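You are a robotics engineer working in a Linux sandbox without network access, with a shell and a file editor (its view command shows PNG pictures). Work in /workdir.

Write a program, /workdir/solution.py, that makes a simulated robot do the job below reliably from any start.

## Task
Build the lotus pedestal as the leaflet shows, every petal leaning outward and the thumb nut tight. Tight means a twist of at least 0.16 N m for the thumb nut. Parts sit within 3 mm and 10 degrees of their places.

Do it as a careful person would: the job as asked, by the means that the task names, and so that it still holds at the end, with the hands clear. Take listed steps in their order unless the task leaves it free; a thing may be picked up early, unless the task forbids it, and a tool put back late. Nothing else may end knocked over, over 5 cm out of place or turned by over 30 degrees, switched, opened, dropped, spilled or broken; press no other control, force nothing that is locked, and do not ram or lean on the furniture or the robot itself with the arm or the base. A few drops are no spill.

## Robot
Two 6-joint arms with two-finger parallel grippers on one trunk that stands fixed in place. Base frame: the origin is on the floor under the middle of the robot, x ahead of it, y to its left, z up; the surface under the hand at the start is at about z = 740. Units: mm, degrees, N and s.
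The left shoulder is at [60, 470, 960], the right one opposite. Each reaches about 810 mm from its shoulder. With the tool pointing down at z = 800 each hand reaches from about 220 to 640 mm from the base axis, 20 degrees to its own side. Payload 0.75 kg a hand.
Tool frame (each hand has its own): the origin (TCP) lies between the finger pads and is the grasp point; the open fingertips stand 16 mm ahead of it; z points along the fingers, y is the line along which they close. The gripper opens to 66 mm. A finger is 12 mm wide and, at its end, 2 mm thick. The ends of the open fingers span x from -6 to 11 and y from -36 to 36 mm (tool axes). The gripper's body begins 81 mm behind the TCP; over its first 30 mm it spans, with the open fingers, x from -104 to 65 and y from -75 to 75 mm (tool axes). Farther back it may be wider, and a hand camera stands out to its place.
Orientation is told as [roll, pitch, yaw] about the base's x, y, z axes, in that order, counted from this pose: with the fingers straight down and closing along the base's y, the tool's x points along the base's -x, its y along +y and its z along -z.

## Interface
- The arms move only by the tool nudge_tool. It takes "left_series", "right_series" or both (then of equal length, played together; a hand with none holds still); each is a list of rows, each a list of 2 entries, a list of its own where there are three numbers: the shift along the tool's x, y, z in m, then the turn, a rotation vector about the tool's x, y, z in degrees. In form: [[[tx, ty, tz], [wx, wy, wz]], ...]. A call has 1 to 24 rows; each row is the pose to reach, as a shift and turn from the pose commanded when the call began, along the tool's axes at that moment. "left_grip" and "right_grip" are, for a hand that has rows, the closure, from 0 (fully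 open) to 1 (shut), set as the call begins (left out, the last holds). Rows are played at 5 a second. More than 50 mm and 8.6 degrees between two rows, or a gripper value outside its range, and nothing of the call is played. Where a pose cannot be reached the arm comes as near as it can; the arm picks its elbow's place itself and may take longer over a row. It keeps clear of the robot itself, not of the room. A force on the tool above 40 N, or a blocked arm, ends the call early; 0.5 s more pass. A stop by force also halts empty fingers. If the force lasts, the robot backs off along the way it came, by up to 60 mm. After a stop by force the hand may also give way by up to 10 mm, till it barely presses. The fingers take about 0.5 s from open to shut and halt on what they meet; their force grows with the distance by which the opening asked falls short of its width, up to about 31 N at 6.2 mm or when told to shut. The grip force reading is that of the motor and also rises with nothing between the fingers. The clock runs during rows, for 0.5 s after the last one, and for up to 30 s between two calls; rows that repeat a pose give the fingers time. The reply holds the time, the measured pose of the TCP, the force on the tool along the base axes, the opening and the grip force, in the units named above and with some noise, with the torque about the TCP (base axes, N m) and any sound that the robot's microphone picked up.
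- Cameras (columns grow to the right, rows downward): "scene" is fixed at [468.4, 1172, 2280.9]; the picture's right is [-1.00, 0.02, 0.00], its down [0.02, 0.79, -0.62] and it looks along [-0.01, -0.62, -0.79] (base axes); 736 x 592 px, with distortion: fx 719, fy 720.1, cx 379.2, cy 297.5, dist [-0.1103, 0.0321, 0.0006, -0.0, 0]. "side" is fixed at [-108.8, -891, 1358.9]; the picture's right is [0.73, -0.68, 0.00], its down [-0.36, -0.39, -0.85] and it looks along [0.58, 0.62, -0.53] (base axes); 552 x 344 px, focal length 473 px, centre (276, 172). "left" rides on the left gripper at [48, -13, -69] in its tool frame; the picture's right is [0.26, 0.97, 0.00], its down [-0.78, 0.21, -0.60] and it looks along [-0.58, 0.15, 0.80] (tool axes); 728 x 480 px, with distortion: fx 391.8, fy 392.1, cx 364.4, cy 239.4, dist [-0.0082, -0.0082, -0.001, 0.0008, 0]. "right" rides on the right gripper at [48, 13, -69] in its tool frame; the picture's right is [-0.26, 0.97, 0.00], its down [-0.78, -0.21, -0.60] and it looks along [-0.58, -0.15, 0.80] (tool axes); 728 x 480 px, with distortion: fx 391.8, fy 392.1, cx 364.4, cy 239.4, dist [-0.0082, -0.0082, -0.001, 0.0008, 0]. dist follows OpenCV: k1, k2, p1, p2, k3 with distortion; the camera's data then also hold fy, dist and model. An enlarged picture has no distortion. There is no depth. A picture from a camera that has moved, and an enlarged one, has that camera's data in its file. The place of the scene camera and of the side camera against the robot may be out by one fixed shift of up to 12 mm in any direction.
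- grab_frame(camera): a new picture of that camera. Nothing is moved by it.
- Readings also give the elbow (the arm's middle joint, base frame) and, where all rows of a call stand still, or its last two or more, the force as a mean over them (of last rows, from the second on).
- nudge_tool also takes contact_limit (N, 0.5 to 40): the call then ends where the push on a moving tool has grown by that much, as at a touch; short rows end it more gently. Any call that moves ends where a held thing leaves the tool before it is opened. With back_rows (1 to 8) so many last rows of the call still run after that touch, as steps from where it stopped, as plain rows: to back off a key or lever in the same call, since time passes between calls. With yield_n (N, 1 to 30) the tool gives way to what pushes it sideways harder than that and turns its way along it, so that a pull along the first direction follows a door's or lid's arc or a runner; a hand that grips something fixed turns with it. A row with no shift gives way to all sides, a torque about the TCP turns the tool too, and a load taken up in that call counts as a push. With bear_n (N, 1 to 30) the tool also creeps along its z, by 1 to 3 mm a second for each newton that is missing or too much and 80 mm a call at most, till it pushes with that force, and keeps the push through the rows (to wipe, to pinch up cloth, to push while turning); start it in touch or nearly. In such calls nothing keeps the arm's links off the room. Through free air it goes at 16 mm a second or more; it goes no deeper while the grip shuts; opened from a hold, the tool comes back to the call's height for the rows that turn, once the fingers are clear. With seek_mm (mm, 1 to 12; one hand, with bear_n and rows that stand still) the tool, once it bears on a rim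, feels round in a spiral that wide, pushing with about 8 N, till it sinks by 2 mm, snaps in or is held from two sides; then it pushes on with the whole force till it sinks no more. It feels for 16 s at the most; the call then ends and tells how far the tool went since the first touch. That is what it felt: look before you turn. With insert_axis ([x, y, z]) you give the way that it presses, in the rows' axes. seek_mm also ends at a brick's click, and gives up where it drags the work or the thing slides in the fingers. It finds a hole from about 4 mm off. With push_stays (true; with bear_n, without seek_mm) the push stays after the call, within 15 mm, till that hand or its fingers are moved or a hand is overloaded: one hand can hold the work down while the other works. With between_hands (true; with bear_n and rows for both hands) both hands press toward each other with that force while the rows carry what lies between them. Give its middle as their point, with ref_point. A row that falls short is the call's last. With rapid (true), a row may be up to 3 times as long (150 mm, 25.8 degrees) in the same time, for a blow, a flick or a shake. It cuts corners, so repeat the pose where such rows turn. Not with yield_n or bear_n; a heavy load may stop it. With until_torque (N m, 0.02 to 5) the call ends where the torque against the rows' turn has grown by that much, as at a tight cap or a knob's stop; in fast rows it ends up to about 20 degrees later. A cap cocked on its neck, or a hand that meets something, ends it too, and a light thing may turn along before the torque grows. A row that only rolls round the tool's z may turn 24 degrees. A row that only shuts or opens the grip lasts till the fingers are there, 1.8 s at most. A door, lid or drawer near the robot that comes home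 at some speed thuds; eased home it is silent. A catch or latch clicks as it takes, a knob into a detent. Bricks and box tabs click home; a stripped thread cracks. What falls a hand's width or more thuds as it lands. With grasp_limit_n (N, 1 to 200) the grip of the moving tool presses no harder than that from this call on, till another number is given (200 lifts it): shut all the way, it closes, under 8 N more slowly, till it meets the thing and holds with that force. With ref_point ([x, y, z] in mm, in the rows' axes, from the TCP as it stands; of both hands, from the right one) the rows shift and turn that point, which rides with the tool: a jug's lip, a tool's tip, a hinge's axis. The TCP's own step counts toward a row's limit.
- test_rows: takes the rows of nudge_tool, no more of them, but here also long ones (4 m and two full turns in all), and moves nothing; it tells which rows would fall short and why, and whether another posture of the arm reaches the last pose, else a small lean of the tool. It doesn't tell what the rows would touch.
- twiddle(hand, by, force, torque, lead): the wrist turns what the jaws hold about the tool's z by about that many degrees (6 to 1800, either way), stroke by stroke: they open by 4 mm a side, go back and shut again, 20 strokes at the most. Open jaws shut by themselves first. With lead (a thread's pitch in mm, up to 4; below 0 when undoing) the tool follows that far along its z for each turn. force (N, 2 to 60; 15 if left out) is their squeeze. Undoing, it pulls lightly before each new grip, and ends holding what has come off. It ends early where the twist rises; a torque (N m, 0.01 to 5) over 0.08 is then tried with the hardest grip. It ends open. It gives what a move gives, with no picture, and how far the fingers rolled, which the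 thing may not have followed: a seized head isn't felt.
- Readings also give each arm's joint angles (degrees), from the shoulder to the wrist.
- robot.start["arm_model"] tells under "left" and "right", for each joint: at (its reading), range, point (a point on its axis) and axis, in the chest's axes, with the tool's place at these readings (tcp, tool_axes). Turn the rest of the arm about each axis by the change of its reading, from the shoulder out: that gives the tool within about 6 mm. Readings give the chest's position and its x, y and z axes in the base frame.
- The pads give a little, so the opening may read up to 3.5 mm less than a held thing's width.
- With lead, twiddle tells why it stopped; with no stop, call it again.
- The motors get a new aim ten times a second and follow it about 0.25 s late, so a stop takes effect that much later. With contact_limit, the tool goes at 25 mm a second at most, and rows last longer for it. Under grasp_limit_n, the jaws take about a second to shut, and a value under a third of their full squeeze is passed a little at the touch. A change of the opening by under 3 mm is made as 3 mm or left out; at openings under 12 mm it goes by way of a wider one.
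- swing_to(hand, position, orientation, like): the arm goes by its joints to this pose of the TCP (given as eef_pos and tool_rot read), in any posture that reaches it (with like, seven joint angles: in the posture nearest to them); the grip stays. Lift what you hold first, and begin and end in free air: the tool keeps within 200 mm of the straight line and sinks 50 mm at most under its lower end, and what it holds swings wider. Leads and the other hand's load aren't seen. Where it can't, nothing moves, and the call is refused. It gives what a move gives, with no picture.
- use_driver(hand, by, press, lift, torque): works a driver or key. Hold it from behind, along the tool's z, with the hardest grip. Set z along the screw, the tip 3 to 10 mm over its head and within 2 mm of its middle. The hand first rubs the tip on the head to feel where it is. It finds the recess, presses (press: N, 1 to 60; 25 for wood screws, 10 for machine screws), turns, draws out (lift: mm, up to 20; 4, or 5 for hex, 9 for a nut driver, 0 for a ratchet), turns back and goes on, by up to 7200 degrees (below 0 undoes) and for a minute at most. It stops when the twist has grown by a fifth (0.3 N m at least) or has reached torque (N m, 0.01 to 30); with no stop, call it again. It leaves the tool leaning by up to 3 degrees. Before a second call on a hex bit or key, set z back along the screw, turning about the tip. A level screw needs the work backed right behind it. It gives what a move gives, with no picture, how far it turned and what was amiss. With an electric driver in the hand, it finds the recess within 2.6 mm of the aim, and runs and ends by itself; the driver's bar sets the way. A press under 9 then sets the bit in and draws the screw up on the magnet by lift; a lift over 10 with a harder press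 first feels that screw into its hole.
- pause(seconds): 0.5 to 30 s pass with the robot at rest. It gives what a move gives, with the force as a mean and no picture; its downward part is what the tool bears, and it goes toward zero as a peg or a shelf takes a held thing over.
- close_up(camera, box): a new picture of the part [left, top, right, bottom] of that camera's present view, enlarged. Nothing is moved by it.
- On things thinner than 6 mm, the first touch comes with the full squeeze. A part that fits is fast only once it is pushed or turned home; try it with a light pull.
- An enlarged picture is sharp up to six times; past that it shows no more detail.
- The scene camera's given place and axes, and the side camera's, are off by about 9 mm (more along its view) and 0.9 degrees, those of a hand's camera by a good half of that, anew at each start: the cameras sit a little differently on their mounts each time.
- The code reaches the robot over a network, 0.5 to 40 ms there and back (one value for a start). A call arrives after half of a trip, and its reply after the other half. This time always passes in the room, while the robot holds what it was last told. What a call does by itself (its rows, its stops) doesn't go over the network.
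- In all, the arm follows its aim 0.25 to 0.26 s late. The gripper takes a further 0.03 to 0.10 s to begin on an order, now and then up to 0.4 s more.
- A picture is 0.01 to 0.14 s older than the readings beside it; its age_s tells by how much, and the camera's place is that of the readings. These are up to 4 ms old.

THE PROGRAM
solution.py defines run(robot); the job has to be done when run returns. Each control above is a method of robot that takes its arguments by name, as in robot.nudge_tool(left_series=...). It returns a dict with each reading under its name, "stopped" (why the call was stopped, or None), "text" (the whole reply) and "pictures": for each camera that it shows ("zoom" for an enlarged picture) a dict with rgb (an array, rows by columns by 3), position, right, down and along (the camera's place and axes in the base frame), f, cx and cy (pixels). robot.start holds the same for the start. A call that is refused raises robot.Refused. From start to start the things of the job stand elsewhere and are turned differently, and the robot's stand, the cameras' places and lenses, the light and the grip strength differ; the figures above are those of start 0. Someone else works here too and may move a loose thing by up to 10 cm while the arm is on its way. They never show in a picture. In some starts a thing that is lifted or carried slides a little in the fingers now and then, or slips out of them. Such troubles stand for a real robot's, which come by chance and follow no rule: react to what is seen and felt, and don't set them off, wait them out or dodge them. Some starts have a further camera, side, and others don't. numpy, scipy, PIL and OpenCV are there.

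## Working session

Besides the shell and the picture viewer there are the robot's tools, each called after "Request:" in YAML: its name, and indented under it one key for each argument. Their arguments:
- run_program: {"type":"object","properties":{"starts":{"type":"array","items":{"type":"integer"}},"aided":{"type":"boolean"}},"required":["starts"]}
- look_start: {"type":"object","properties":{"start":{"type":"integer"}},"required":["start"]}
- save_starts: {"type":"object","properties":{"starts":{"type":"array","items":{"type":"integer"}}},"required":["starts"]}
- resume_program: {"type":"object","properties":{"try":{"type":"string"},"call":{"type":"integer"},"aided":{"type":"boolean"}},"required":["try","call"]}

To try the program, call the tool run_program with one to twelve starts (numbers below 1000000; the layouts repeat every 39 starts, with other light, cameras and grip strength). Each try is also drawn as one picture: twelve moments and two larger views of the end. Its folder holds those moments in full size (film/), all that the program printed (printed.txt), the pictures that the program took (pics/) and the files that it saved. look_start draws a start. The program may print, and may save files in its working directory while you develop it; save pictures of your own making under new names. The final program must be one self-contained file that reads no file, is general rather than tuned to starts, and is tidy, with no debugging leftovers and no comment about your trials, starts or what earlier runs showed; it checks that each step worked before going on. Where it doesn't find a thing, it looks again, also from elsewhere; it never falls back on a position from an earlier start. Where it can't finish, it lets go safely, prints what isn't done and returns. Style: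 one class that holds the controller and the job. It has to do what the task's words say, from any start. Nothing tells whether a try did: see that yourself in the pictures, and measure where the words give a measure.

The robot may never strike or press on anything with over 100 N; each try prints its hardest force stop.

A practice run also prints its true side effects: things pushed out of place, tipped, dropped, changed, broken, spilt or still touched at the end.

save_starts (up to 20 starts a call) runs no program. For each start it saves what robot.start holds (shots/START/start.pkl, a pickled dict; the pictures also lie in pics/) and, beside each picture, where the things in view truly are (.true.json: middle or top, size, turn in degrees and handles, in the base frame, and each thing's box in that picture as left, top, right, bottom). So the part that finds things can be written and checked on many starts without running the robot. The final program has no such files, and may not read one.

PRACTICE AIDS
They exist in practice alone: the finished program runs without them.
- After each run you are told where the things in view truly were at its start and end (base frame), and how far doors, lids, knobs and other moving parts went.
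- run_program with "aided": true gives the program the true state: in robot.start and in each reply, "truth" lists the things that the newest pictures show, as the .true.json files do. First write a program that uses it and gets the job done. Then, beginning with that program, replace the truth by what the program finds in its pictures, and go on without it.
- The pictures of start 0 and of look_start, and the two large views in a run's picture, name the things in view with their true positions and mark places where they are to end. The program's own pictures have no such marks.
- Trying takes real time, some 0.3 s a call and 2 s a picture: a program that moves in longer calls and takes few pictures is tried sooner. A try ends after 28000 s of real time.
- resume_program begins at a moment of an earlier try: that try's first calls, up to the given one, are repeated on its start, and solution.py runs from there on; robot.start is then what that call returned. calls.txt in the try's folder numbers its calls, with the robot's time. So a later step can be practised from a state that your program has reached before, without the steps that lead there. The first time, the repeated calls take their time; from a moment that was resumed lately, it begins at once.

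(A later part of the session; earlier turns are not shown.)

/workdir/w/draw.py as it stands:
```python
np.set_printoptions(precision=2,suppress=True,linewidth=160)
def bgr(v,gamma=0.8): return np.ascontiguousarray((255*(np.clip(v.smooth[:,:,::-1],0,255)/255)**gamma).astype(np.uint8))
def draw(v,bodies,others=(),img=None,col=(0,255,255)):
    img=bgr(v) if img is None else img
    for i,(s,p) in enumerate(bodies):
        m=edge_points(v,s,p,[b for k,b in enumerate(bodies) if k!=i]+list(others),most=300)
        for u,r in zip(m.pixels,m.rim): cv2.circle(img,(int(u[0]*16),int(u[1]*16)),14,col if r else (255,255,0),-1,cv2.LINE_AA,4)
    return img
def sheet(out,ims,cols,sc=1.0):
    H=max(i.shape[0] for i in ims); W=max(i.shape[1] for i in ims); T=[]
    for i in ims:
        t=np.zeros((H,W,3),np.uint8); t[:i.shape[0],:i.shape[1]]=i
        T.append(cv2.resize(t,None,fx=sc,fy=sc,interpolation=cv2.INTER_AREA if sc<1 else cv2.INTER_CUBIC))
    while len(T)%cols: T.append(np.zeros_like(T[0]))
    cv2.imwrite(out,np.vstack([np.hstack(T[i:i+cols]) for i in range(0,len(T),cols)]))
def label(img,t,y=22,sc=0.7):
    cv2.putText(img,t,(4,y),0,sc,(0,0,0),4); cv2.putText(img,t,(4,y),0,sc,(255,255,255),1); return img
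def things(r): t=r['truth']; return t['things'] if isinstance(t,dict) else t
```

```bash
cd /workdir; sed -n 1,215p src/d_vision.py
```

```text
# ---------------------------------------------------------------- pictures

def make_view(picture):
    """A picture without distortion, with the camera pose that the robot reports for it."""
    rgb, f = np.ascontiguousarray(picture["rgb"]), picture["f"]
    if "dist" in picture:
        lens = np.array([[f, 0, picture["cx"]], [0, picture["fy"], picture["cy"]], [0, 0, 1]])
        plain = lens.copy()
        plain[1, 1] = f
        rgb = cv2.undistort(rgb, lens, np.array(picture["dist"], float), None, plain)
    pose = frame(picture["position"], picture["along"], picture["right"])
    return Record(smooth=cv2.GaussianBlur(rgb.astype(np.float32), (0, 0), 1.0), f=f, pose=pose, reported=pose,
                  middle=np.array([picture["cx"], picture["cy"]]), size=np.array(rgb.shape[1::-1]),
                  covers=[], slopes=None, error=1.2)


def project(view, points):
    local = carry(inverse(view.pose), points)
    return view.middle + view.f * local[..., :2] / np.maximum(local[..., 2:], 1.0)


def on_level(view, pixels, height):
    """Where the rays through these pixels meet a level plane."""
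    pixels = np.asarray(pixels, float)
    rays = np.concatenate([(pixels - view.middle) / view.f, np.ones_like(pixels[..., :1])], -1)
    rays = rays @ view.pose[:3, :3].T
    eye = view.pose[:3, 3]
    return eye + rays * (height - eye[2]) / np.minimum(rays[..., 2:], -1e-3)


def inside(view, pixels, margin=2):
    return ((pixels > margin) & (pixels < view.size - 1 - margin)).all(-1)


def hidden(view, points, bodies):
    """Which points lie behind any of the (shape, pose) bodies."""
    eye = view.pose[:3, 3]
    rays = (points - eye).astype(np.float32)
    limit = 1 + 0.35 / np.linalg.norm(rays, axis=1)[:, None]
    covered = np.zeros(len(points), bool)
    pixels = project(view, points)
    for shape, pose in bodies:
        corners = carry(pose, shape.points)
        flat = project(view, corners)
        near = ~covered & ((pixels >= flat.min(0)) & (pixels <= flat.max(0))).all(1)
        if not near.any():
            continue
        faces = shape.faces[shape.normals @ carry(inverse(pose), eye) > shape.levels]
        a, b, c = (corners - eye)[faces.T].transpose(0, 2, 1)
        duals = cross(b, c), cross(c, a), cross(a, b)
        volume = np.minimum((duals[0] * a).sum(0), -1e-9)
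        u, v, w = (rays[near] @ (dual / volume).astype(np.float32) for dual in duals)
        covered[near] = ((np.minimum(np.minimum(u, v), w) >= 0) & (u + v + w > limit[near])).any(1)
    return covered


def edge_points(view, shape, pose, others=(), most=260):
    """Points on the shape's visible edges, with their pixels and outward normals there."""
    edges, rim = shown_edges(shape, carry(inverse(pose), view.pose[:3, 3]))
    corners = carry(pose, shape.points)
    keep = ((corners - view.pose[:3, 3]) @ view.pose[:3, 2] > 8)[edges].all(1)
    edges, rim = edges[keep], rim[keep]
    flat = project(view, corners)
    run = flat[edges[:, 1]] - flat[edges[:, 0]]
    length = np.maximum(np.linalg.norm(run, axis=1), 1e-6)
    counted = np.minimum(length, view.size[0])
    whole = counted.sum() + 1e-6
    counted *= ((flat[edges].max(1) > 0) & (flat[edges].min(1) < view.size)).all(1)
    total = np.cumsum(counted)
    spacing = max(3.0, counted.sum() / (2 * most))
    marks = np.arange(1.0, counted.sum(), spacing)
    index = np.searchsorted(total, marks)
    part = (1 - (total[index] - marks) / counted[index])[:, None]
    points = corners[edges[index, 0]] * (1 - part) + corners[edges[index, 1]] * part
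    pixels = project(view, points)
    keep = inside(view, pixels)
    keep[keep] = ~hidden(view, points[keep], [*view.covers, *others, (shape, pose)])
    index = index[keep]
    normals = np.c_[-run[index, 1], run[index, 0]] / length[index, None]
    return Record(points=points[keep], pixels=pixels[keep], normals=normals, rim=rim[index],
                  length=len(index) * spacing, share=len(index) * spacing / whole,
                  edges=edges[index], part=part[keep])


def edges_across(view, marks, reach, tint=None):
    """Offsets and weights of the likeliest edges that cross each mark's normal.

    With a tint, a rim counts less where what lies inside it has another colour.
    """
    steps = np.arange(-reach, reach + 1)
    line = marks.pixels[:, None] + marks.normals[:, None] * np.arange(-reach - 4, reach + 5)[None, :, None]
    along = (marks.normals[:, ::-1] * [1, -1])[:, None]
    colours = sum(cv2.remap(view.smooth, (line + along * k).astype(np.float32), None, cv2.INTER_LINEAR,
                            borderMode=cv2.BORDER_REPLICATE) for k in (-2, 0, 2)) / 3
    slope = colours[:, 2:] - colours[:, :-2]
    hue = slope - colours[:, 1:-1] * (slope.sum(2) / (colours[:, 1:-1].sum(2) + 30))[..., None]
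    size = np.sqrt((slope ** 2).sum(2) + 4 * (hue ** 2).sum(2))
    left, here, right = size[:, 2:-4], size[:, 3:-3], size[:, 4:-2]
    contrast = here / (colours[:, 4:-4].mean(2) + 25)
    weight = np.where((here >= left) & (here > right), np.clip((contrast - 0.04) / 0.2, 0, 1), 0)
    weight = weight * np.sqrt(here / (cv2.dilate(here, np.ones((1, 9), np.uint8)) + 1e-6))
    if tint is not None:
        inner, outer = tint(colours[:, 1:-7]), tint(colours[:, 7:-1])
        weight = np.where(marks.rim[:, None], weight * (0.1 + 0.9 * inner) * (1 - 0.3 * outer), weight)
    offset = steps + (right - left) / np.maximum(4 * here - 2 * (left + right), 1e-6)
    best = np.argsort(-weight * np.exp(-(steps / reach) ** 2), axis=1)[:, :4]
    return np.take_along_axis(offset, best, 1), np.take_along_axis(weight, best, 1)


def pixel_rates(view, marks, origin):
    """Pixels along the marks' normals for each mm and degree of a step about origin."""
    local = carry(inverse(view.pose), marks.points)
    pull = np.c_[marks.normals, -(marks.normals * local[:, :2]).sum(1) / local[:, 2]] * view.f / local[:, 2:]
    pull = pull @ view.pose[:3, :3].T
    return np.c_[pull, np.radians(cross((marks.points - origin).T, pull.T).T)]


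def oriented_edges(view):
    """For eight directions: how near each place is to an edge that faces that way (half size)."""
    logs = np.log(cv2.resize(view.smooth, None, fx=0.5, fy=0.5, interpolation=cv2.INTER_AREA) + 25)
    layers = np.dstack([logs.mean(2), 2 * (logs[..., 0] - logs[..., 1]), logs[..., 1] - logs[..., 2]])
    dx, dy = (cv2.Sobel(layers, cv2.CV_32F, *order, scale=0.25) for order in ((1, 0), (0, 1)))
    sizes = [np.sqrt(((dx * np.float32(np.cos(a)) + dy * np.float32(np.sin(a))) ** 2).sum(2))
             for a in np.arange(8) * np.pi / 8]
    maps = []
    for k in range(8):
        clear = np.clip((sizes[k] - 1.5 * sizes[(k + 4) % 8] - 0.03) / 0.2, 0, 1)
        wide = cv2.GaussianBlur(cv2.dilate(clear, np.ones((3, 3), np.uint8)), (0, 0), 1.2)
        maps.append(np.pad(wide - cv2.blur(wide, (21, 21)) / 2, 81))
    return maps


def slide(view, shape, pose, reach, others=(), level=False):
    """The pose, moved by up to reach mm to where its edges match best, and that match.

    It moves across the line of sight or, with level, at its own height.
    """
    marks = edge_points(view, shape, pose, others, most=110)
    if len(marks.points) < 12:
        return pose, 0.0
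    if view.slopes is None:
        view.slopes = oriented_edges(view)
    middle = marks.points.mean(0)
    scale = view.f / carry(inverse(view.pose), middle)[2]
    r = int(np.clip(reach * scale / 2, 2, 80))
    kinds = np.round(np.arctan2(marks.normals[:, 1], marks.normals[:, 0]) * 8 / np.pi).astype(int) % 8
    score = np.zeros((2 * r + 1, 2 * r + 1), np.float32)
    for (column, row), k in zip(((marks.pixels + 0.5) / 2).astype(int) + 81, kinds):
        score += view.slopes[k][row - r:row + r + 1, column - r:column + r + 1]
    row, column = np.unravel_index(score.argmax(), score.shape)
    pixels = np.array([column - r, row - r]) * 2
    way = view.pose[:3, :2] @ (pixels / scale)
    if level:
        way = on_level(view, project(view, middle) + pixels, middle[2]) - middle
    return shift(way) @ pose, float(score.max() / len(kinds))


def fit(view, shape, pose, slack, others=(), tint=None, reaches=(16, 8, 4), expected=None):
    """Draws the shape's edges onto the picture's: the pose, and the share of edges that bear it out.

    slack is how far the pose may be from the expected one: six standard deviations (mm and
    degrees along the base axes), or their covariance.
    """
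    expected = pose if expected is None else expected
    slack = np.asarray(slack, float)
    prior = np.linalg.inv(np.diag(slack ** 2) if slack.ndim == 1 else slack)
    for reach in reaches:
        marks = edge_points(view, shape, pose, others, most=260 if reach < 6 else 150)
        count = len(marks.points)
        if count < 12:
            return Record(pose=pose, support=0.0, count=count, length=0.0, share=0.0, spread=np.linalg.inv(prior))
        offsets, weights = edges_across(view, marks, reach, tint)
        rates = pixel_rates(view, marks, pose[:3, 3])
        drift, step = step_between(expected, pose), np.zeros(6)
        for sigma in np.geomspace(reach / 2, max(reach / 7, 0.7), 7):
            miss = offsets - (rates @ step)[:, None]
            belief = weights * np.exp(-0.5 * (miss / sigma) ** 2)
            belief /= belief.sum(1, keepdims=True) + 0.15
            trust = min(1.0, 100 / count) / max(sigma, 1.0) ** 2
            stiffness = trust * (rates.T * belief.sum(1)) @ rates + prior
            step += np.linalg.solve(stiffness, trust * rates.T @ (belief * miss).sum(1) - prior @ (drift + step))
        pose = moved(pose, step)
    miss = offsets - (rates @ step)[:, None]
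    allowed = max(1.2, 0.3 * view.f / norm(marks.points.mean(0) - view.pose[:3, 3]))
    hits = (np.minimum(2 * weights, 1) * np.exp(-0.5 * (miss / allowed) ** 2)).max(1)
    return Record(pose=pose, support=float(hits.mean()), count=count, length=marks.length, share=marks.share,
                  spread=np.linalg.inv(stiffness))


# ---------------------------------------------------------------- telling things apart

ON_A_LEVEL = [8, 8, 1.2, 0.6, 0.6, 12]
ANYHOW = [8, 8, 8, 14, 14, 14]


def is_one_of(thing, things):
    return any(thing is other for other in things)


def middle_of(thing):
    return carry(thing.pose, thing.kind.solid.middle)


def corners_of(kind, pose):
    return carry(pose, kind.shape.points)


def rested(kind, pose, level):
    """The pose, lowered or raised until the part rests on that level."""
    return shift(Z * (level - corners_of(kind, pose)[:, 2].min())) @ pose


def lies_level(thing):
    """Whether a thing lies as on a bare top: a petal on its back, any other part upright."""
    axis = -(thing.pose @ thing.kind.blade)[:3, 0] if is_one_of(thing.kind, PETALS) else thing.pose[:3, 2]
```

```bash
cd /workdir; sed -n 215,320p src/d_vision.py; cat w/lg.sh w/errs.sh; bash w/errs.sh 027 60 | cut -c1-1500
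```

```text
    axis = -(thing.pose @ thing.kind.blade)[:3, 0] if is_one_of(thing.kind, PETALS) else thing.pose[:3, 2]
    return angle_between(axis, Z) < 3.5


def slack_of(thing):
    return [3, 3, 1.2, 0.5, 0.5, 4] if lies_level(thing) else [3, 3, 3, 5, 5, 5]


def usual_attitudes(kind):
    if is_one_of(kind, PETALS):
        return [frame([0, 0, 0], heading(yaw), -Z) @ inverse(kind.blade) for yaw in range(0, 360, 15)]
    if is_one_of(kind, RACKS):
        return [turn(Z * yaw) for yaw in range(-20, 21, 4)]
    return [turn(Z * yaw) for yaw in range(0, max(kind.period, 1), 10)]


def odd_attitudes(kind):
    """How a part may lean on others or lie after a fall."""
    if is_one_of(kind, PETALS):
        tilts = [heading(way) * tilt for tilt in (25, 50, 75) for way in range(0, 360, 60 if tilt < 40 else 45)]
        return [turn(tilt) @ flat for tilt in tilts + [X * 180] for flat in usual_attitudes(kind)[::2]]
    if is_one_of(kind, RACKS):
        return []
    return [turn(X * 180) @ usual for usual in usual_attitudes(kind)] + [
        turn(heading(way) * tilt) for tilt in (25, 90, 155) for way in range(0, 360, 30)]


def doubt_of(view, shape, pose, share=1.0):
    """How far a view may misplace a shape: by a share of its camera's error, and more along the line of sight."""
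    sight = np.r_[pose[:3, 3] - view.pose[:3, 3], 0, 0, 0] / max(np.ptp(shape.points, axis=0).max() / 1.3, 50)
    return np.diag(np.repeat([view.error, 1.0], 3) * share) ** 2 + np.outer(sight, sight)


def fit_across(views, kind, pose, slack, others, leeway=5.0):
    """Fits a part in each view in turn, from up to leeway mm off, and then in all of them together."""
    def counts(found):
        return found.support > 0.45 and (found.share > 0.15 or found.length > 1000)

    expected, prior, single = pose, np.diag(np.power(slack, -2.0)), len(views) == 1
    for view in views:
        reach = int(np.clip(leeway * view.f / norm(pose[:3, 3] - view.pose[:3, 3]), 8, 40))
        found = fit(view, kind.shape, pose, slack, others, kind.tint, (reach, reach * 2 // 3, reach // 3 + 2, 4))
        if counts(found):
            pose, slack = found.pose, found.spread + doubt_of(view, kind.shape, pose)
    doubts = [doubt_of(view, kind.shape, pose, 0.15 if single else 1.0) for view in views]
    checks = [fit(view, kind.shape, pose, doubt, others, kind.tint, (4,) if single else (9, 4))
              for view, doubt in zip(views, doubts)]
    stiffness, pull = prior, prior @ step_between(pose, expected)
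    for check, weight in zip(checks, np.linalg.inv(doubts)):
        if counts(check):
            stiffness = stiffness + weight - weight @ check.spread @ weight
            pull = pull + weight @ step_between(pose, check.pose)
    pose = moved(pose, np.linalg.solve(stiffness, pull))
    sight, sunk = pose[:3, 3] - views[0].pose[:3, 3], TABLE - 2.5 - corners_of(kind, pose)[:, 2].min()
    shares = np.array([check.share for check in checks]) + 1e-6
    return Record(kind=kind, pose=shift(sight * max(sunk, 0) / min(sight[2], -30)) @ pose, length=checks[0].length,
                  share=shares.max(), support=float(shares ** 2 @ [check.support for check in checks] / (shares ** 2).sum()))


def best_match(views, guesses, reach, others, possible=bool, tried=5):
    """The (kind, pose, slack) guess that explains most of the edges about it, fitted."""
    slid = [(*slide(views[0], kind.shape, pose, reach or kind.solid.radius * 0.7 + 6, others, level=True), kind, slack)
            for kind, pose, slack in guesses]
    slid.sort(key=lambda entry: -entry[1])
    chosen = [entry for index, entry in enumerate(slid)
              if sum(earlier[2] is entry[2] for earlier in slid[:index]) < tried and entry[1] > 0.45 * slid[0][1]]
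    fits = [fit_across(views, kind, pose, slack, others) for pose, _, kind, slack in chosen]
    return next(filter(possible, sorted(fits, key=merit, reverse=True)), None)


def merit(found):
    return (found.support - 0.5) * np.sqrt(found.length) if found else -np.inf


def identify(views, pixel, kinds, others, possible, level=TABLE, reach=None):
    """What shows at a pixel of the first view, or None."""
    def guesses(attitudes, slack, lift):
        for kind in kinds:
            for attitude in attitudes(kind):
                pose = rested(kind, attitude, level + lift)
                middle = carry(pose, kind.solid.middle)
                yield kind, shift(on_level(views[0], pixel, middle[2]) - middle) @ pose, slack

    found = best_match(views, guesses(usual_attitudes, ON_A_LEVEL, 0), reach, others, possible)
    if found and found.support > 0.5 and is_one_of(found.kind, PETALS):
        freed = fit_across(views, found.kind, found.pose, ANYHOW, others)
        found = freed if freed.support > found.support + 0.04 and possible(freed) else found
    if reach is None and not (found and found.support > 0.8):
        odd = best_match(views, guesses(odd_attitudes, ANYHOW, 2), reach, others, possible, tried=12)
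        found = odd if odd and merit(odd) > merit(found) * 1.2 else found
    return found if found and found.support > 0.6 and found.share > 0.25 else None


def outline_of_table(views):
    """The ranges of x and y that the green top covers, along its own sides, and its yaw."""
    cells = np.dstack([*np.meshgrid(np.arange(150, 900, 3.0), np.arange(-900, 900, 3.0)), np.full((600, 250), TABLE)])
    green = np.zeros(cells.shape[:2], np.uint8)
    for view in views:
        mask = cv2.morphologyEx((greenness(view.smooth) > 0.5).astype(np.uint8), cv2.MORPH_OPEN, np.ones((7, 7)))
        green |= cv2.remap(mask, project(view, cells).astype(np.float32), None, cv2.INTER_NEAREST)
    _, labels, sizes, _ = cv2.connectedComponentsWithStats(green)
    points = cells[(labels > 0) & (sizes[labels, 4] > 2000)]
    yaw = min(np.arange(-12, 12.1, 0.25), key=lambda angle: np.ptp(np.percentile(points @ heading(angle), [0.3, 99.7])))
    return np.percentile(points @ about_z(yaw)[:, :2], [0.2, 99.8], axis=0).T, yaw


#!/bin/bash
# lg.sh rundir fromcall [lines]
awk -v f=${2:-0} '{n=substr($1,2)+0; if(n>=f||$1!~/^\[/) print}' /workdir/runs/$1/log.txt | grep -v " add " | grep -v "> locate_base" | cut -c1-150 | head -${3:-70}
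#!/bin/bash
# errs.sh runprefix : exceptions and stops, runs of the same message merged
for d in /workdir/runs/$1*; do echo "== $(basename $d)"; grep -h "!!\|SKIP\|SOUND\|STOPPED\|> push\|> lay_down" $d/log.txt | sed -E "s/ [0-9]+s\] +/ /; s/^\[//; s/RuntimeError\(.//; s/.\)$//; s/!! //; s/STOPPED nudge_tool stopped in row [0-9]+ //; s/; the commanded.*//; s/ (left|right) .*@.*//; s/the //g; s/large petal/LP/; s/small petal/SP/" | awk '{n=$1; $1=""; if($0==p){c++} else {if(p!="") printf "%s%s%s; ", f, p, (c>1?" x"c:""); p=$0; f=n; c=1}} END{printf "%s%s%s\n", f, p, (c>1?" x"c:"")}' | cut -c1-${2:-1100}; done
== 027_start0
131 take flower plate isn't where it was; 135 inspect flower
== 027_start12
262 take LP isn't where it was x2; 591 > lay_down right; 592
== 027_start14
408 > push x2; 447 (left hand): held thing left tool; 486 > 
== 027_start15
244 take grip on LP failed; 380 fetch LP can be neither grip
== 027_start16
131 take flower plate isn't where it was; 135 inspect flower
== 027_start2
323 insert LP missed its slot; 392 > lay_down left; 453 > pu
== 027_start21
103 inspect ribbed bead isn't where it was; 255 take grip on
== 027_start26
131 take flower plate isn't where it was; 135 inspect flower
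== 027_start3
257 hand_over no way to other hand x3; 259 > lay_down left x
== 027_start33
294 (left hand): held thing left tool; 595 > push; 686 > lay
== 027_start7
81 (left hand): held thing left tool; 81 take petal skirt sl
== 027_start9
298 take LP isn't where it was x2; 465 > push x2; 490 (left 
```

```bash
cd /workdir; bash w/errs.sh 027 1300
```

```text
== 027_start0
131 take flower plate isn't where it was; 135 inspect flower plate isn't where it was; 343 insert LP missed its slot; 422 > push; 449 (left hand): held thing left tool; 480 > push x2; 886 take SP isn't where it was; 980 set_on_stud post isn't where it was x3; 993 > lay_down right; 1013 set_on_stud post isn't where it was x3; 1025 > lay_down right; 1046 set_on_stud post isn't where it was; 1075 turn_nut thumb nut isn't on stud; 1095 inspect thumb nut isn't where it was x3; 1160 fetch thumb nut can be neither gripped nor pushed free; 1166 inspect thumb nut isn't where it was x6; 1305 search_for no thumb nut is to be seen; 1326 inspect thumb nut isn't where it was; 1360 search_for no thumb nut is to be seen x2
== 027_start12
262 take LP isn't where it was x2; 591 > lay_down right; 592 (right hand): held thing left tool; 593 lay_down SP slipped; 609 (right hand): held thing left tool; 609 SOUND heard: thud; 610 (right hand): held thing left tool; 613 hand_over other hand missed SP; 615 > push; 650 > lay_down left; 673 (left hand): held thing left tool; 673 SOUND heard: thud; 673 hand_over hands don't meet; 673 SKIP SP; 673 > lay_down left; 674 lay_down SP slipped
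== 027_start14
408 > push x2; 447 (left hand): held thing left tool; 486 > push x2; 507 inspect LP isn't where it was; 521 > lay_down left; 709 take SP isn't where it was; 812 insert SP missed its slot; 907 shift_base base isn't where it was x6; 950 > push x2; 969 inspect SP isn't where it was; 974 SKIP SP; 1053 (right hand): torque grew by amount asked x2; 1112 (right hand): held thing left tool
== 027_start15
244 take grip on LP failed; 380 fetch LP can be neither gripped nor pushed free x2; 396 > lay_down left; 630 > push; 650 > lay_down right x2; 804 > push x3; 843 > lay_down right; 954 (right hand): torque grew by amount asked x3
== 027_start16
131 take flower plate isn't where it was; 135 inspect flower plate isn't where it was; 268 (left hand): held thing left tool; 268 SOUND heard: thud; 268 hand_over hands don't meet; 271 hand_over LP slipped; 288 (left hand): held thing left tool; 288 SOUND heard: thud; 288 hand_over hands don't meet; 291 hand_over LP slipped; 303 (left hand): force on tool passed its limit at 40 N (readings are from after stop); 314 (left hand): held thing left tool; 314 SOUND heard: thud; 316 hand_over other hand missed LP; 320 > push; 329 inspect LP isn't where it was; 329 SKIP LP; 444 insert SP missed its slot; 484 inspect SP isn't where it was; 548 shift_base base isn't where it was x2; 631 insert SP missed its slot x3; 710 > lay_down left; 755 SKIP SP; 755 > lay_down right; 823 (right hand): torque grew by amount asked x4
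== 027_start2
323 insert LP missed its slot; 392 > lay_down left; 453 > push x3; 579 > lay_down right; 674 insert SP missed its slot; 755 > lay_down right; 836 > lay_down left; 1040 (right hand): torque grew by amount asked
== 027_start21
103 inspect ribbed bead isn't where it was; 255 take grip on LP failed; 418 > lay_down left; 720 > lay_down right; 863 > push; 875 inspect SP isn't where it was x2; 906 > push; 915 inspect SP isn't where it was; 919 > push x2; 959 SKIP SP; 959 > lay_down left; 1025 (right hand): torque grew by amount asked x4; 1096 (right hand): held thing left tool
== 027_start26
131 take flower plate isn't where it was; 135 inspect flower plate isn't where it was; 333 take LP isn't where it was; 387 > lay_down left; 550 > lay_down right x3; 828 > push; 847 hand_over no way to other hand x3; 849 > lay_down right; 996 (right hand): torque grew by amount asked
== 027_start3
257 hand_over no way to other hand x3; 259 > lay_down left x2; 623 arrange_base can't get a look at base x10; 623 SKIP SP; 623 arrange_base can't get a look at base; 688 (right hand): torque grew by amount asked x3
== 027_start33
294 (left hand): held thing left tool; 595 > push; 686 > lay_down right; 740 > push; 758 > lay_down right; 821 > push; 841 > lay_down right; 865 (right hand): held thing left tool; 910 insert SP missed its slot; 912 > lay_down left x2; 960 SKIP SP; 960 > lay_down left; 1032 (right hand): torque grew by amount asked x5
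== 027_start7
81 (left hand): held thing left tool; 81 take petal skirt slipped; 313 insert LP missed its slot; 336 take LP isn't where it was; 428 (left hand): held thing left tool; 432 hand_over LP slipped; 451 (left hand): held thing left tool; 451 SOUND heard: thud; 452 (left hand): held thing left tool; 454 hand_over other hand missed LP; 475 (left hand): held thing left tool; 651 (right hand): held thing left tool; 651 SOUND heard: thud; 651 hand_over hands don't meet; 651 > lay_down right; 652 lay_down SP slipped; 669 (right hand): held thing left tool; 669 SOUND heard: thud; 669 hand_over hands don't meet; 669 > lay_down right; 670 lay_down SP slipped; 690 (right hand): held thing left tool; 690 SOUND heard: thud; 690 hand_over hands don't meet; 693 hand_over SP slipped; 705 SKIP SP; 705 > lay_down right; 741 confirm_seated seed pod isn't on its seat; 761 inspect seed pod isn't where it was x2; 816 search_for no seed pod is to be seen x3
== 027_start9
298 take LP isn't where it was x2; 465 > push x2; 490 (left hand): held thing left tool; 491 > lay_down left; 492 lay_down LP slipped; 524 > lay_down left; 634 take grip on SP failed x2; 701 hand_over other hand missed SP; 704 hand_over SP isn't seen in jaws x2; 707 > lay_down right; 709 (right hand): held thing left tool x2; 734 SOUND heard: thud; 735 hand_over other hand missed SP; 747 > lay_down right; 762 SKIP SP; 762 > lay_down right; 848 (right hand): torque grew by amount asked x2; 945 (right hand): held thing left tool; 946 turn_nut thumb nut doesn't get tight; 961 (right hand): held thing left tool
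```

```bash
cd /workdir; cat /tmp/e1.py | head -50; python3 /tmp/e1.py 027_start7 027_start9 027_start12 027_start16 027_start2 2>&1 | cut -c1-170 | head -60
```

```text
exec(open('/workdir/w/dev.py').read())
import re
np.set_printoptions(precision=1,suppress=True,linewidth=200)
for r in sys.argv[1:]:
    L={e['n']:e for e in pickle.load(open(f'/workdir/runs/{r}/log.pkl','rb'))}; D=pickle.load(open(f'/workdir/runs/{r}/views.pkl','rb'))
    T=open(f'/workdir/runs/{r}/log.txt').read().split('\n'); V={v['n']:v for v in D['views']}
    for i,l in enumerate(T):
        m=re.search(r'meeting (\w+) -> .*style=\((\S+),(\S+)\)',l)
        if not m: continue
        side=1 if m[1]=='left' else -1
        k=re.match(r'\[(\d+).*measure_load',T[i+1])
        if not k: continue
        n=int(k[1]); W=V[n]['world']
        if side not in W['loads']: continue
        kind=KINDS[W['loads'][side][0]]; hold=W['loads'][side][1]; fh=face_hold(kind,int(m[2]),int(m[3]))
        want=V[n]['tools'][side]@hold@inverse(fh); off=D['cal'][-side][0]
        out=[]
        for j,back in ((n-1,62),(n+1,45),(n+2,0)):
            if 'read' not in L[j]: continue
            t=tool_of(-side,L[j]['read'][-side]+off); e=inverse(want@shift(-Z*back))@t
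            out.append(carry(e,TIP)-TIP)
        print(r[9:],n,m[1][0],kind.name[0],m[2],m[3],*out,'q',np.round(L[n+1]['read'][-side]),'FAIL' if 'STOP' in T[i+2] else '')
7 219 l l 0 0 [-2.8  0.9  0.2] [0.9 1.6 1.1] [-0.2  1.4 -1.1] q [ 73.  39.  61. -28.  46. -42.] 
7 263 l l 0 180 [-2.  -0.2 -0.2] [ 0.2 -1.5 -0.1] [ 2.2 -1.6  1.3] q [61. 39. 62.  5. 34. 90.] 
7 365 l l 0 180 [-1.8 -4.8  2.4] [-0.7 -0.4  0. ] [-0.5  0.2  0.9] q [44. 23. 67. 46. 74. 18.] 
7 447 l l -12 180 [ 0.4  1.  -3.4] [-0.7  3.4 -3. ] [ -8.5  21.7 -19. ] q [62. 40. 55.  1. 42. 92.] FAIL
7 470 l l 12 180 [ 1.1 -1.3  0.7] [ 3.4 -2.1  0.5] [ 3.7 -2.7  0.4] q [66. 33. 71.  4. 31. 89.] 
7 545 l l 0 0 [-2.8  4.7  4. ] [-0.8  2.9  1.5] [0.6 1.7 0.5] q [ 73.  39.  62. -29.  44. -41.] 
7 649 r s 0 0 [2.1 3.9 5.6] [1.7 3.8 3.2] [0.7 6.1 2.5] q [71. 39. 63. -8. 30. 91.] FAIL
7 667 r s -24 180 [ 1.7 -7.8  4.2] [-0.4 -7.3  2.7] [ 4.9 -6.5  4. ] q [ 71.  40.  60.  -7.  35. -89.] FAIL
7 688 r s 0 0 [0.9 4.9 2.2] [-2.2  9.6  3.3] [0.6 8.1 3.5] q [70. 39. 64. -5. 29. 90.] FAIL
9 230 l l 0 0 [0.9 1.6 1.7] [ 1.1 -0.1  0.4] [ 1.3  1.2 -0.3] q [ 70.  37.  65. -34.  43. -41.] 
9 267 l l 0 0 [-0.6  2.8 -2.6] [-1.7  0.7  0.5] [0.3 0.5 1.8] q [ 70.  36.  67. -34.  42. -41.] 
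9 324 l l 0 180 [-0.6  0.1  1.1] [1.1 1.  1. ] [ 0.3  0.7 -0.7] q [38. 45. 52. 66. 66.  0.] 
9 543 l l 0 180 [1.7 1.3 0.4] [ 1.   0.9 -1. ] [ 1.1  0.6 -0.5] q [47. 41. 46. 40. 73. 20.] 
9 694 r s 0 180 [-2.5 -8.   1.2] [-3.3 -4.7  0.5] [-2.2 -2.4 -1. ] q [ 74.  41.  61. -63.  37. -11.] 
9 704 r s 0 180 [-0.2 -2.7  0.3] [ -0.2  -2.5 -17.1] [  1.7  -1.  -62.7] q [ 75.  37.  65. -63.  39. -10.] 
9 707 r s 0 180 [ 0.5 -0.3  0.4] [  0.8   0.3 -17.5] [  1.    1.2 -62.7] q [ 74.  36.  67. -64.  37. -10.] 
9 728 r s 0 180 [ -3.9 -13.7   7.3] [ -1.1 -12.5   5.9] [ -3.9 -14.2   5.5] q [ 74.  40.  62. -62.  38. -13.] 
12 230 l l 0 180 [-0.2 -0.6  1.7] [ 0.3 -1.9  0.4] [ 1.5 -1.8  1.4] q [46. 23. 66. 39. 75. 17.] 
12 289 l l 0 180 [ 0.8 -1.3 -2.8] [-0.1  0.8 -0.7] [-0.3 -2.   2.5] q [46. 23. 67. 39. 75. 17.] 
12 398 l l 0 0 [0.4 2.3 1. ] [-1.1  1.8  1.3] [0.4 1.  1.1] q [ 75.  39.  61. -34.  47. -42.] 
12 454 l l 12 0 [-0.4 -1.7 -1.8] [ 0.5 -0.9 -0.2] [0.  0.7 0.2] q [ 74.  39.  60. -33.  47. -43.] 
12 555 r s 0 180 [-0.8 -5.9  1.4] [ 0.6 -2.4  1.6] [ 0.6 -2.   0.8] q [ 67.  42.  55.  -0.  40. -89.] 
12 606 r s 0 180 [ -1.  -11.9   5.8] [-2.3 -8.4  3.3] [-7.1 -8.4 -0.1] q [ 78.  42.  71. -77.  33.   2.] FAIL
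12 639 r s 24 0 [ 2.  -3.6 -5.3] [ 0.9 -2.8 -3.4] [ 0.2 -1.2 -1.9] q [47. 30. 57. 44. 77. 19.] 
12 671 l s 0 0 [-0.9  4.6  0.1] [1.8 4.7 0.4] [0.4 5.3 3.1] q [ 75.  38.  62. -35.  46. -41.] FAIL
16 215 l l 0 180 [-2.5 -5.3 -1.2] [-2.3  0.5 -1.6] [-0.3 -0.9  1.4] q [46. 38. 42. 35. 81. 26.] 
16 266 l l 0 0 [-0.2  3.1  1.7] [-0.7  5.6  2.4] [0.6 4.9 1.9] q [ 64.  37.  55.  -5.  45. -89.] FAIL
16 286 l l 0 0 [0.4 3.1 2.9] [1.1 5.1 1.7] [1.7 2.5 0.5] q [ 64.  38.  54.  -2.  46. -91.] FAIL
16 309 l l 0 0 [0.7 9.7 1.1] [-1.6  7.7  3.1] [-2.8  0.6 -1.1] q [ 65.  36.  56.  -4.  46. -88.] 
16 397 r s 0 0 [2.8 9.  3.9] [1.6 4.5 2.9] [5.2 2.1 1.8] q [63. 38. 63. -1. 34. 87.] 
16 498 r s 0 180 [-0.7 -3.8  1.6] [-0.4 -1.3 -0.3] [-2.1 -0.3  1. ] q [ 71.  43.  54. -33.  47. -46.] 
16 581 r s 0 0 [2.6 5.3 2.8] [3.5 3.  0.8] [2.7 2.8 2.3] q [ 36.  45.  59.  88.  69. -14.] 
16 747 l s 0 0 [-0.3  2.3 -0.7] [-1.1  0.3  0.3] [-2.   1.6  0.4] q [ 59.  41.  60.  -5.  36. -88.] 
2 193 l l 0 0 [-0.7  2.9  2.6] [-0.3 -0.2  0.6] [ 0.1 -1.   0.1] q [ 74.  26.  85. -42.  36. -31.] 
2 239 l l 0 180 [-0.9 -4.5  0.7] [ 0.7 -1.9  0.3] [ 0.4 -1.5  1. ] q [ 41.  43.  68.  70.  61. -12.] 
2 276 l l 0 180 [ 0.3 -3.9  2.1] [ 0.7 -2.1 -0.1] [ 0.3 -0.2  0.7] q [ 41.  43.  68.  70.  61. -11.] 
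2 408 l l 0 180 [-0.3 -0.9 -1.7] [-0.1 -1.   0.9] [-0.1 -0.9  1.1] q [43. 34. 59. 42. 69. 15.] 
2 493 l l -12 180 [-1.7 -3.1 -1.2] [-0.6 -0.8 -0.1] [-0.6 -0.5  0.5] q [ 33.  11.  98.  68.  68. -14.] 
2 596 r s 0 0 [ 1.2  1.8 -1.3] [-0.3 -0.  -0.2] [0.2 0.7 0.2] q [57. 32. 53. 27. 59. 53.] 
2 631 r s 0 0 [-6.1  2.7 -0.5] [0.  3.1 1.9] [-0.3  1.8  0.8] q [48. 35. 60. 64. 62.  7.] 
2 717 r s 0 180 [ 0.3 -2.4 -1.1] [-0.1  0.3 -0.2] [-0.5 -0.2 -0.8] q [ 73.  33.  50. -23.  61. -45.] 
2 772 r s 0 180 [-0.1 -3.   0.9] [-0.2 -0.1 -0.2] [ 0.1  0.9 -0.5] q [ 65.  27.  59.   1.  50. -89.] 
2 825 r s -24 180 [ 1.7 -1.4 -2.2] [-1.  -0.1 -0.4] [-1.   0.6 -0.6] q [ 74.  34.  48. -25.  62. -52.] 
2 868 l s 0 0 [-1.8  2.4  1.8] [-0.6  1.2  0.4] [ 0.2 -0.3  0.4] q [ 68.  29.  79. -38.  36. -42.] 
2 921 r s 0 0 [ 1.4  1.9 -0.1] [-0.4  2.   0.3] [-0.5  3.1  0.4] q [ 45.  43.  64.  93.  69. -15.] 
```

```bash
cd /workdir; cat w/tail.py | head -130
```

```text
# ======================= development harness
import pickle, time, sys, os, traceback
exec(open('/workdir/w/draw.py').read())
class Spy:
    def __init__(s,robot): s.r=robot; s.start=robot.start; s.Refused=robot.Refused; s.log=[]; s.n=0; s.last=robot.start; s.truth=robot.start.get('truth'); s.t0=time.time()
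    def __getattr__(s,name):
        def call(**kw):
            if name not in('grab_frame','close_up'): flush_snaps()
            s.n+=1; r=getattr(s.r,name)(**kw); e={k:v for k,v in r.items() if k not in('pictures','truth')}; e['call']=name; e['n']=s.n
            e['kw']={k:(v if 'series' not in k else len(v)) for k,v in kw.items()}; s.log.append(e)
            if 'time_s' in r: s.last=r
            if 'truth' in r: s.truth=r['truth']
            if r.get('stopped'): note('STOPPED',name,r['stopped'])
            for line in r.get('text','').split('\n'):
                if 'out of reach' in line: note('SHORT',line[-110:])
            for line in r.get('text','').split('\n'):
                if 'sound' in line or 'heard' in line: note('SOUND',line)
            return r
        return call
LOG=open('log.txt','w'); SPY=None; VIEWS=[]; PENDING=[]; B=None; STACKN=[]; KINDS={k.name:k for k in [BASE,LEAFLET,*RACKS,*LOOSE]}
def short(x):
    if isinstance(x,(float,np.floating)): return f'{x:.2f}'
    if isinstance(x,np.ndarray): return short(np.r_[x[:3,3],turn_of(x)]) if x.shape==(4,4) else '['+' '.join(f'{v:.1f}' for v in x.ravel()[:8])+']'
    if isinstance(x,Record):
        if hasattr(x,'smooth'): return f'view{getattr(x,"n","")}'
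        if hasattr(x,'name'): return x.name
        if hasattr(x,'rise'): return f'sup={x.support:.2f} share={x.share:.2f} rise={x.rise:.1f}'
        if hasattr(x,'kind') and hasattr(x,'pose'): return f'{getattr(x.kind,"name","")}@{short(x.pose[:3,3])}'
        return '{'+' '.join(f'{k}={short(v)}' for k,v in vars(x).items() if k in('style','cost','room','drop','width','opening','worth','change'))+'}'
    if isinstance(x,(list,tuple)): return '('+','.join(short(v) for v in x[:6])+')'
    return str(x)
def note(*a):
    print(f"[{SPY.n} {SPY.last['time_s']:.0f}s]"+' '*len(STACKN),*[short(x) for x in a],file=LOG,flush=True)
def world(b):
    return dict(things=[(t.kind.name,t.pose,t.seat) for t in b.things],loads={s:(a.load.kind.name,a.load.hold,a.load.width,a.load.by_faces) for s,a in b.arms.items() if a.load},table=b.table,table_size=b.table_size,
                arms={s:{k:v for k,v in vars(a).items() if k not in('lens','load')} for s,a in b.arms.items()})
def flush_snaps():
    while PENDING:
        v,V=PENDING.pop(0); V['world']=world(B); V['true_pose']=v.pose
        if v.smooth is None or B.table is None: continue
        bodies=B.shapes()+[(a.load.kind.shape,B.tool(a)@a.load.hold) for a in B.arms.values() if a.load]
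        cv2.imwrite(f'd{v.n:04d}.jpg',label(draw(v,bodies),f'{v.n} {V["tag"]}'),[1,80])
_look=LotusBuilder.look
def look(self,arm,*a,**k):
    v=_look(self,arm,*a,**k); v.n=SPY.n
    V=dict(n=SPY.n,side=arm.side,read=arm.read,pose=v.pose,reported=v.reported,f=v.f,middle=v.middle,tools={s:self.tool(x) for s,x in self.arms.items()},widths={s:x.width for s,x in self.arms.items()},truth=SPY.truth,tag=STACKN[-1] if STACKN else None,before=world(self))
    VIEWS.append(V); PENDING.append((v,V))
    return v
LotusBuilder.look=look
_play=LotusBuilder.play
def play(self,aims,*a,**k):
    r=_play(self,aims,*a,**k); SPY.log[-1]['aim']={s:a.aim.copy() for s,a in self.arms.items()}; SPY.log[-1]['read']={s:a.read.copy() for s,a in self.arms.items()}; SPY.log[-1]['tag']=STACKN[-1] if STACKN else None
    return r
LotusBuilder.play=play
def traced(name,enter):
    f=getattr(LotusBuilder,name)
    def g(self,*a,**k):
        if enter: note('>',name,*a[:3]); STACKN.append(name)
        t0=time.process_time(); h=[x.load.hold for x in a[:1] if name=='measure_load' and x.load]
        try: r=f(self,*a,**k)
        except Exception as e:
            if not getattr(e,'told',0): note('!!',name,repr(e)); e.told=1; flush_snaps()
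            raise
        finally:
            if enter: STACKN.pop()
        dt=time.process_time()-t0
        if not enter: note(name,*[x for x in a[:1] if isinstance(x,Record)],'->',r,*([step_between(h[0],a[0].load.hold)] if h and a[0].load else []),*([f'cpu {dt:.0f}'] if dt>3 else []))
        return r
    setattr(LotusBuilder,name,g)
for n in 'calibrate tour_base survey search_for inspect take lay_down push count_petals put_on_post confirm_seated arrange_base shift_base hand_over insert confirm_petal set_on_stud turn_nut straddle tighten fetch locate_base'.split():
    if hasattr(LotusBuilder,n): traced(n,True)
for n in 'plan_hub_grasp plan_petal_grasp measure_load true_view lower peck settle grip meeting add identify_afresh sight_nut plan_push stands_on_ring petal_in'.split(): traced(n,False)
_advance=LotusBuilder.advance; CHECK={}
def advance(self,kind):
    CHECK[SPY.n]=world(self); dump(self)
    return _advance(self,kind)
LotusBuilder.advance=advance
def dump(b):
    pickle.dump(SPY.log,open('log.pkl','wb')); pickle.dump(dict(views=VIEWS,checks=CHECK,cal={s:(a.offsets,a.mount) for s,a in b.arms.items()}),open('views.pkl','wb'))
def restore(b,W):
    b.things=[Record(kind=KINDS[n],pose=p,seat=s,failures=0) for n,p,s in W['things']]; b.base=b.all_of(BASE)[0]; b.table,b.table_size=W['table'],W['table_size']
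    b.fixtures=[(WALL_SOLID,b.table),(PLATFORM_SOLID,np.eye(4))]
    for s,a in b.arms.items():
        vars(a).update({k:v for k,v in W['arms'][s].items() if k not in('read','width')}); l=W['loads'].get(s); a.load=l and Record(kind=KINDS[l[0]],hold=l[1],width=l[2],by_faces=l[3],tries=0)
def run(robot):
    global SPY,B
    SPY=Spy(robot)
    if 'arm_model' not in robot.start or robot.start.get('time_s',1)>0:
        SPY.start=SPY.last=dict(robot.pause(seconds=0.5)); SPY.start['pictures']={c:pickle.load(open('/workdir/shots/0/start.pkl','rb'))['pictures'][c] for c in('left','right')}
    B=b=LotusBuilder(SPY)
    try: experiment(b)
    except RuntimeError as e: print('gave up:',e)
    except Exception: print(traceback.format_exc()[-500:]); note(traceback.format_exc())
    flush_snaps(); dump(b)
    print('built',len(b.built())-1,'calls',SPY.n,'sim',SPY.last['time_s'],'real',round(time.time()-SPY.t0),'cpu',round(time.process_time()))
```

```bash
cd /workdir; ls -t /tmp/*.py | head -12; grep -l "0.235\|lever" /tmp/*.py; cat $(ls -t /tmp/e*.py | head -5 | tail -5 | xargs grep -l "lev" | head -1) | head -50
```

```text
/tmp/e5.py
/tmp/e4.py
/tmp/e3.py
/tmp/e2.py
/tmp/e1.py
/tmp/e7.py
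/tmp/ed.py
/tmp/a.py
/tmp/e6.py
/tmp/p.py
/tmp/e8.py
/tmp/e.py
/tmp/e4.py
/tmp/p.py
exec(open('/workdir/w/dev.py').read())
R=np.load('/tmp/lag.npy'); R=R[(R[:,3]==0)&(R[:,4]==0)]
q,dq,lag=R[:,6:12],R[:,12:18],R[:,18:24]
def levers(side,joints):
    tool = tool_of(side, joints); way = heading(-side * joints[0])
    return [(point - shoulder_of(side)) @ way for point in (elbow_of(side, joints), tool[:3, 3] - HAND * tool[:3, 2], tool[:3, 3])]
Lv=np.array([levers(int(r[1]),r[6:12]) for r in R]); load=Lv@[0.008,0.0078,0.0037]
img=np.full((900,1500,3),255,np.uint8)
def plot(k,x,y,c,xr,yr,t):
    ox,oy=(k%3)*500,(k//3)*300
    for v in np.arange(np.ceil(yr[0]),yr[1]+.1,1): yy=int(oy+290-(v-yr[0])/(yr[1]-yr[0])*280); cv2.line(img,(ox+20,yy),(ox+490,yy),(200,200,200)); cv2.putText(img,f'{v:.0f}',(ox,yy),0,.4,0)
    for a,b,cc in zip(x,y,c):
        if xr[0]<a<xr[1] and yr[0]<b<yr[1]: cv2.circle(img,(int(ox+20+(a-xr[0])/(xr[1]-xr[0])*470),int(oy+290-(b-yr[0])/(yr[1]-yr[0])*280)),1,(0,0,255) if cc else (255,0,0),-1)
    cv2.putText(img,f'{t} {xr}',(ox+40,oy+15),0,.5,0)
short=R[:,5]<=6
for k,(j,x,xr,t) in enumerate([(1,load,(0,9),'j1 vs load'),(2,Lv[:,1]-Lv[:,0],(50,310),'j2 vs forearm lever'),(2,q[:,2],(19,150),'j2 vs q2'),(0,Lv[:,2],(200,750),'j0'),(3,q[:,3],(-120,120),'j3'),(4,q[:,4],(10,120),'j4'),(5,q[:,5],(-170,170),'j5'),(2,dq[:,2],(-15,15),'j2 vs dq2'),(1,dq[:,1],(-15,15),'j1 vs dq1')]):
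    m=short&(np.abs(dq[:,j])>0.6); plot(k,x[m],lag[m,j],dq[m,j]>0,xr,(-3.5,1.5) if j in(1,2) else (-1.5,1.5),t)
cv2.imwrite('/tmp/m.png',img)
```

```bash
cd /workdir; cat /tmp/e5.py | head -40; cat /tmp/e3.py | head -30; python3 /tmp/e5.py 2>&1 | tail -20
```

```text
exec(open('/workdir/w/dev.py').read())
np.set_printoptions(precision=1,suppress=True,linewidth=200)
for d in sorted(glob.glob('/workdir/runs/02[47]_*')):
    L=pickle.load(open(d+'/log.pkl','rb')); last=None
    for i,e in enumerate(L):
        if e.get('stopped') and 'left the tool' in e['stopped'] and last is not None:
            for s,nm in ((1,'left'),(-1,'right')):
                if nm+'_series' in e['kw'] or 'read' not in e: continue
                nxt=[x for x in L[i+1:] if 'read' in x][0]
                print(d[-11:],e['n'],nm,'idle: lag before',last['aim'][s]-last['read'][s],'moved',e['read'][s]-last['read'][s], (nxt['read'][s]-e['read'][s]) if nm+'_series' not in nxt['kw'] else '')
        if 'read' in e: last=e
exec(open('/workdir/w/dev.py').read())
np.set_printoptions(precision=2,suppress=True,linewidth=200)
rows=[]
for ri,d in enumerate(sorted(glob.glob('/workdir/runs/02[467]_*'))):
    if not os.path.exists(d+'/log.pkl'): continue
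    L=pickle.load(open(d+'/log.pkl','rb')); prev={}; stops={1:0,-1:0}; pa={}
    for e in L:
        if e.get('stopped') or 'out of reach' in e.get('text',''):
            for s,nm in ((1,'left'),(-1,'right')):
                if nm+'_series' in e['kw']: stops[s]+=1
        if 'read' not in e: continue
        for s,nm in ((1,'left'),(-1,'right')):
            q=e['read'][s]
            if nm+'_series' in e['kw'] and s in prev and not e.get('stopped'):
                rows.append(np.r_[ri,s,e['n'],stops[s],stops[-s],e['kw'][nm+'_series'],q,q-prev[s],e['aim'][s]-q,e['aim'][s]-pa[s]])
            prev[s]=q; pa[s]=e['aim'][s]
R=np.array(rows); np.save('/tmp/lag.npy',R); print(R.shape)
027_start14 1112 left idle: lag before [ 0.6 -2.2 -0.5 -1.6  0.   1.9] moved [0. 0. 0. 0. 0. 0.] [0. 0. 0. 0. 0. 0.]
027_start16 268 left idle: lag before [ 0.2 -2.3  0.   0.6 -0.1 -0.2] moved [ 0.  -0.   0.1  0.2 -0.2 -0.3] [ 0.   0.  -0.  -0.1 -0.  -0.1]
027_start16 288 left idle: lag before [ 0.6 -3.6  0.3  0.7 -0.2  0.5] moved [-0.1 -0.   0.1  0.3 -0.  -0.1] [ 0.  -0.  -0.   0.   0.  -0.1]
027_start16 314 left idle: lag before [ 0.4 -2.1 -0.3  0.7  0.1  0.4] moved [ 0.3 -0.1  0.1  0.5  0.   0.2] [ 0.  0.  0. -0. -0. -0.]
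027_start21 1096 left idle: lag before [-0.3 -1.1 -0.5  0.9 -0.1 -0.9] moved [0. 0. 0. 0. 0. 0.] [0. 0. 0. 0. 0. 0.]
027_start33 294 left idle: lag before [ 0.2 -2.  -0.6  0.3  0.2  0.5] moved [-0.2  0.  -0.1 -0.   0.1  0.2] 
027_start33 865 right idle: lag before [ 0.2 -0.4  0.2  0.2 -0.5 -0. ] moved [-0.   0.   0.1 -0.3  0.   0.2] 
/027_start7 81 right idle: lag before [-0.  -0.9 -0.5 -0.  -0.  -0.1] moved [-0. -0. -0.  0.  0.  0.] 
/027_start7 428 right idle: lag before [-0.1 -1.2 -0.1  0.2  0.1 -0. ] moved [ 0.  0.  0. -0. -0. -0.] [ 0.   0.  -0.1 -0.   0.1  0. ]
/027_start7 451 left idle: lag before [ 3.4 -1.4 -0.1  2.1 -0.4 -1.1] moved [ 3.3  0.2 -0.   1.7  0.2 -1. ] [ 0. -0.  0.  0.  0.  0.]
/027_start7 452 left idle: lag before [ 0.  -1.5 -0.1  0.4 -0.6 -0.1] moved [ 0. -0.  0.  0.  0.  0.] [-0.4 -0.1 -0.  -0.3 -0.  -0.1]
/027_start7 475 left idle: lag before [ 0.1 -0.5 -0.6  0.5 -0.2 -0.5] moved [ 0.3  0.  -0.1  0.6 -0.1 -0.1] 
/027_start7 651 right idle: lag before [ 0.1 -0.2 -0.4  0.3  0.2  0.4] moved [-0.1  0.2 -0.   0.   0.1  0.1] 
/027_start7 669 right idle: lag before [ 0.2 -1.5 -0.4  0.7 -0.1 -0.5] moved [ 0.1 -0.1  0.  -0.1 -0.2 -0.1] 
/027_start7 690 right idle: lag before [ 0.2 -2.2 -0.2  1.2  0.6 -0.4] moved [-0.  -0.1  0.   0.6  0.2 -0.2] [ 0.1 -0.  -0.1 -0.1  0.   0. ]
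/027_start9 490 right idle: lag before [ 0.1 -1.  -0.4 -0.1  0.3  0.2] moved [ 0.   0.  -0.3 -0.   0.4  0. ] [-0.  -0.   0.5 -0.  -0.6 -0. ]
/027_start9 709 left idle: lag before [-0.1 -2.8  0.2 -0.8 -0.4  0.7] moved [-0.  -0.1  0.  -0.2 -0.   0.1] [ 0.   0.   0.  -0.   0.   0.1]
/027_start9 734 right idle: lag before [ 0.1 -2.2 -0.7  0.   0.4  0.3] moved [ 0.2 -0.1 -0.  -0.1 -0.1  0.2] [ 0.1 -0.   0.1  0.   0.  -0.1]
/027_start9 945 left idle: lag before [-0.4 -1.3  0.1  0.9 -0.5 -0.9] moved [-0.  0.  0.  0. -0.  0.] [0. 0. 0. 0. 0. 0.]
/027_start9 961 left idle: lag before [-0.3 -2.1 -0.3  1.2  0.4 -1.1] moved [-0.  -0.  -0.  -0.   0.1  0.1] [ 0. -0. -0. -0.  0. -0.]
```

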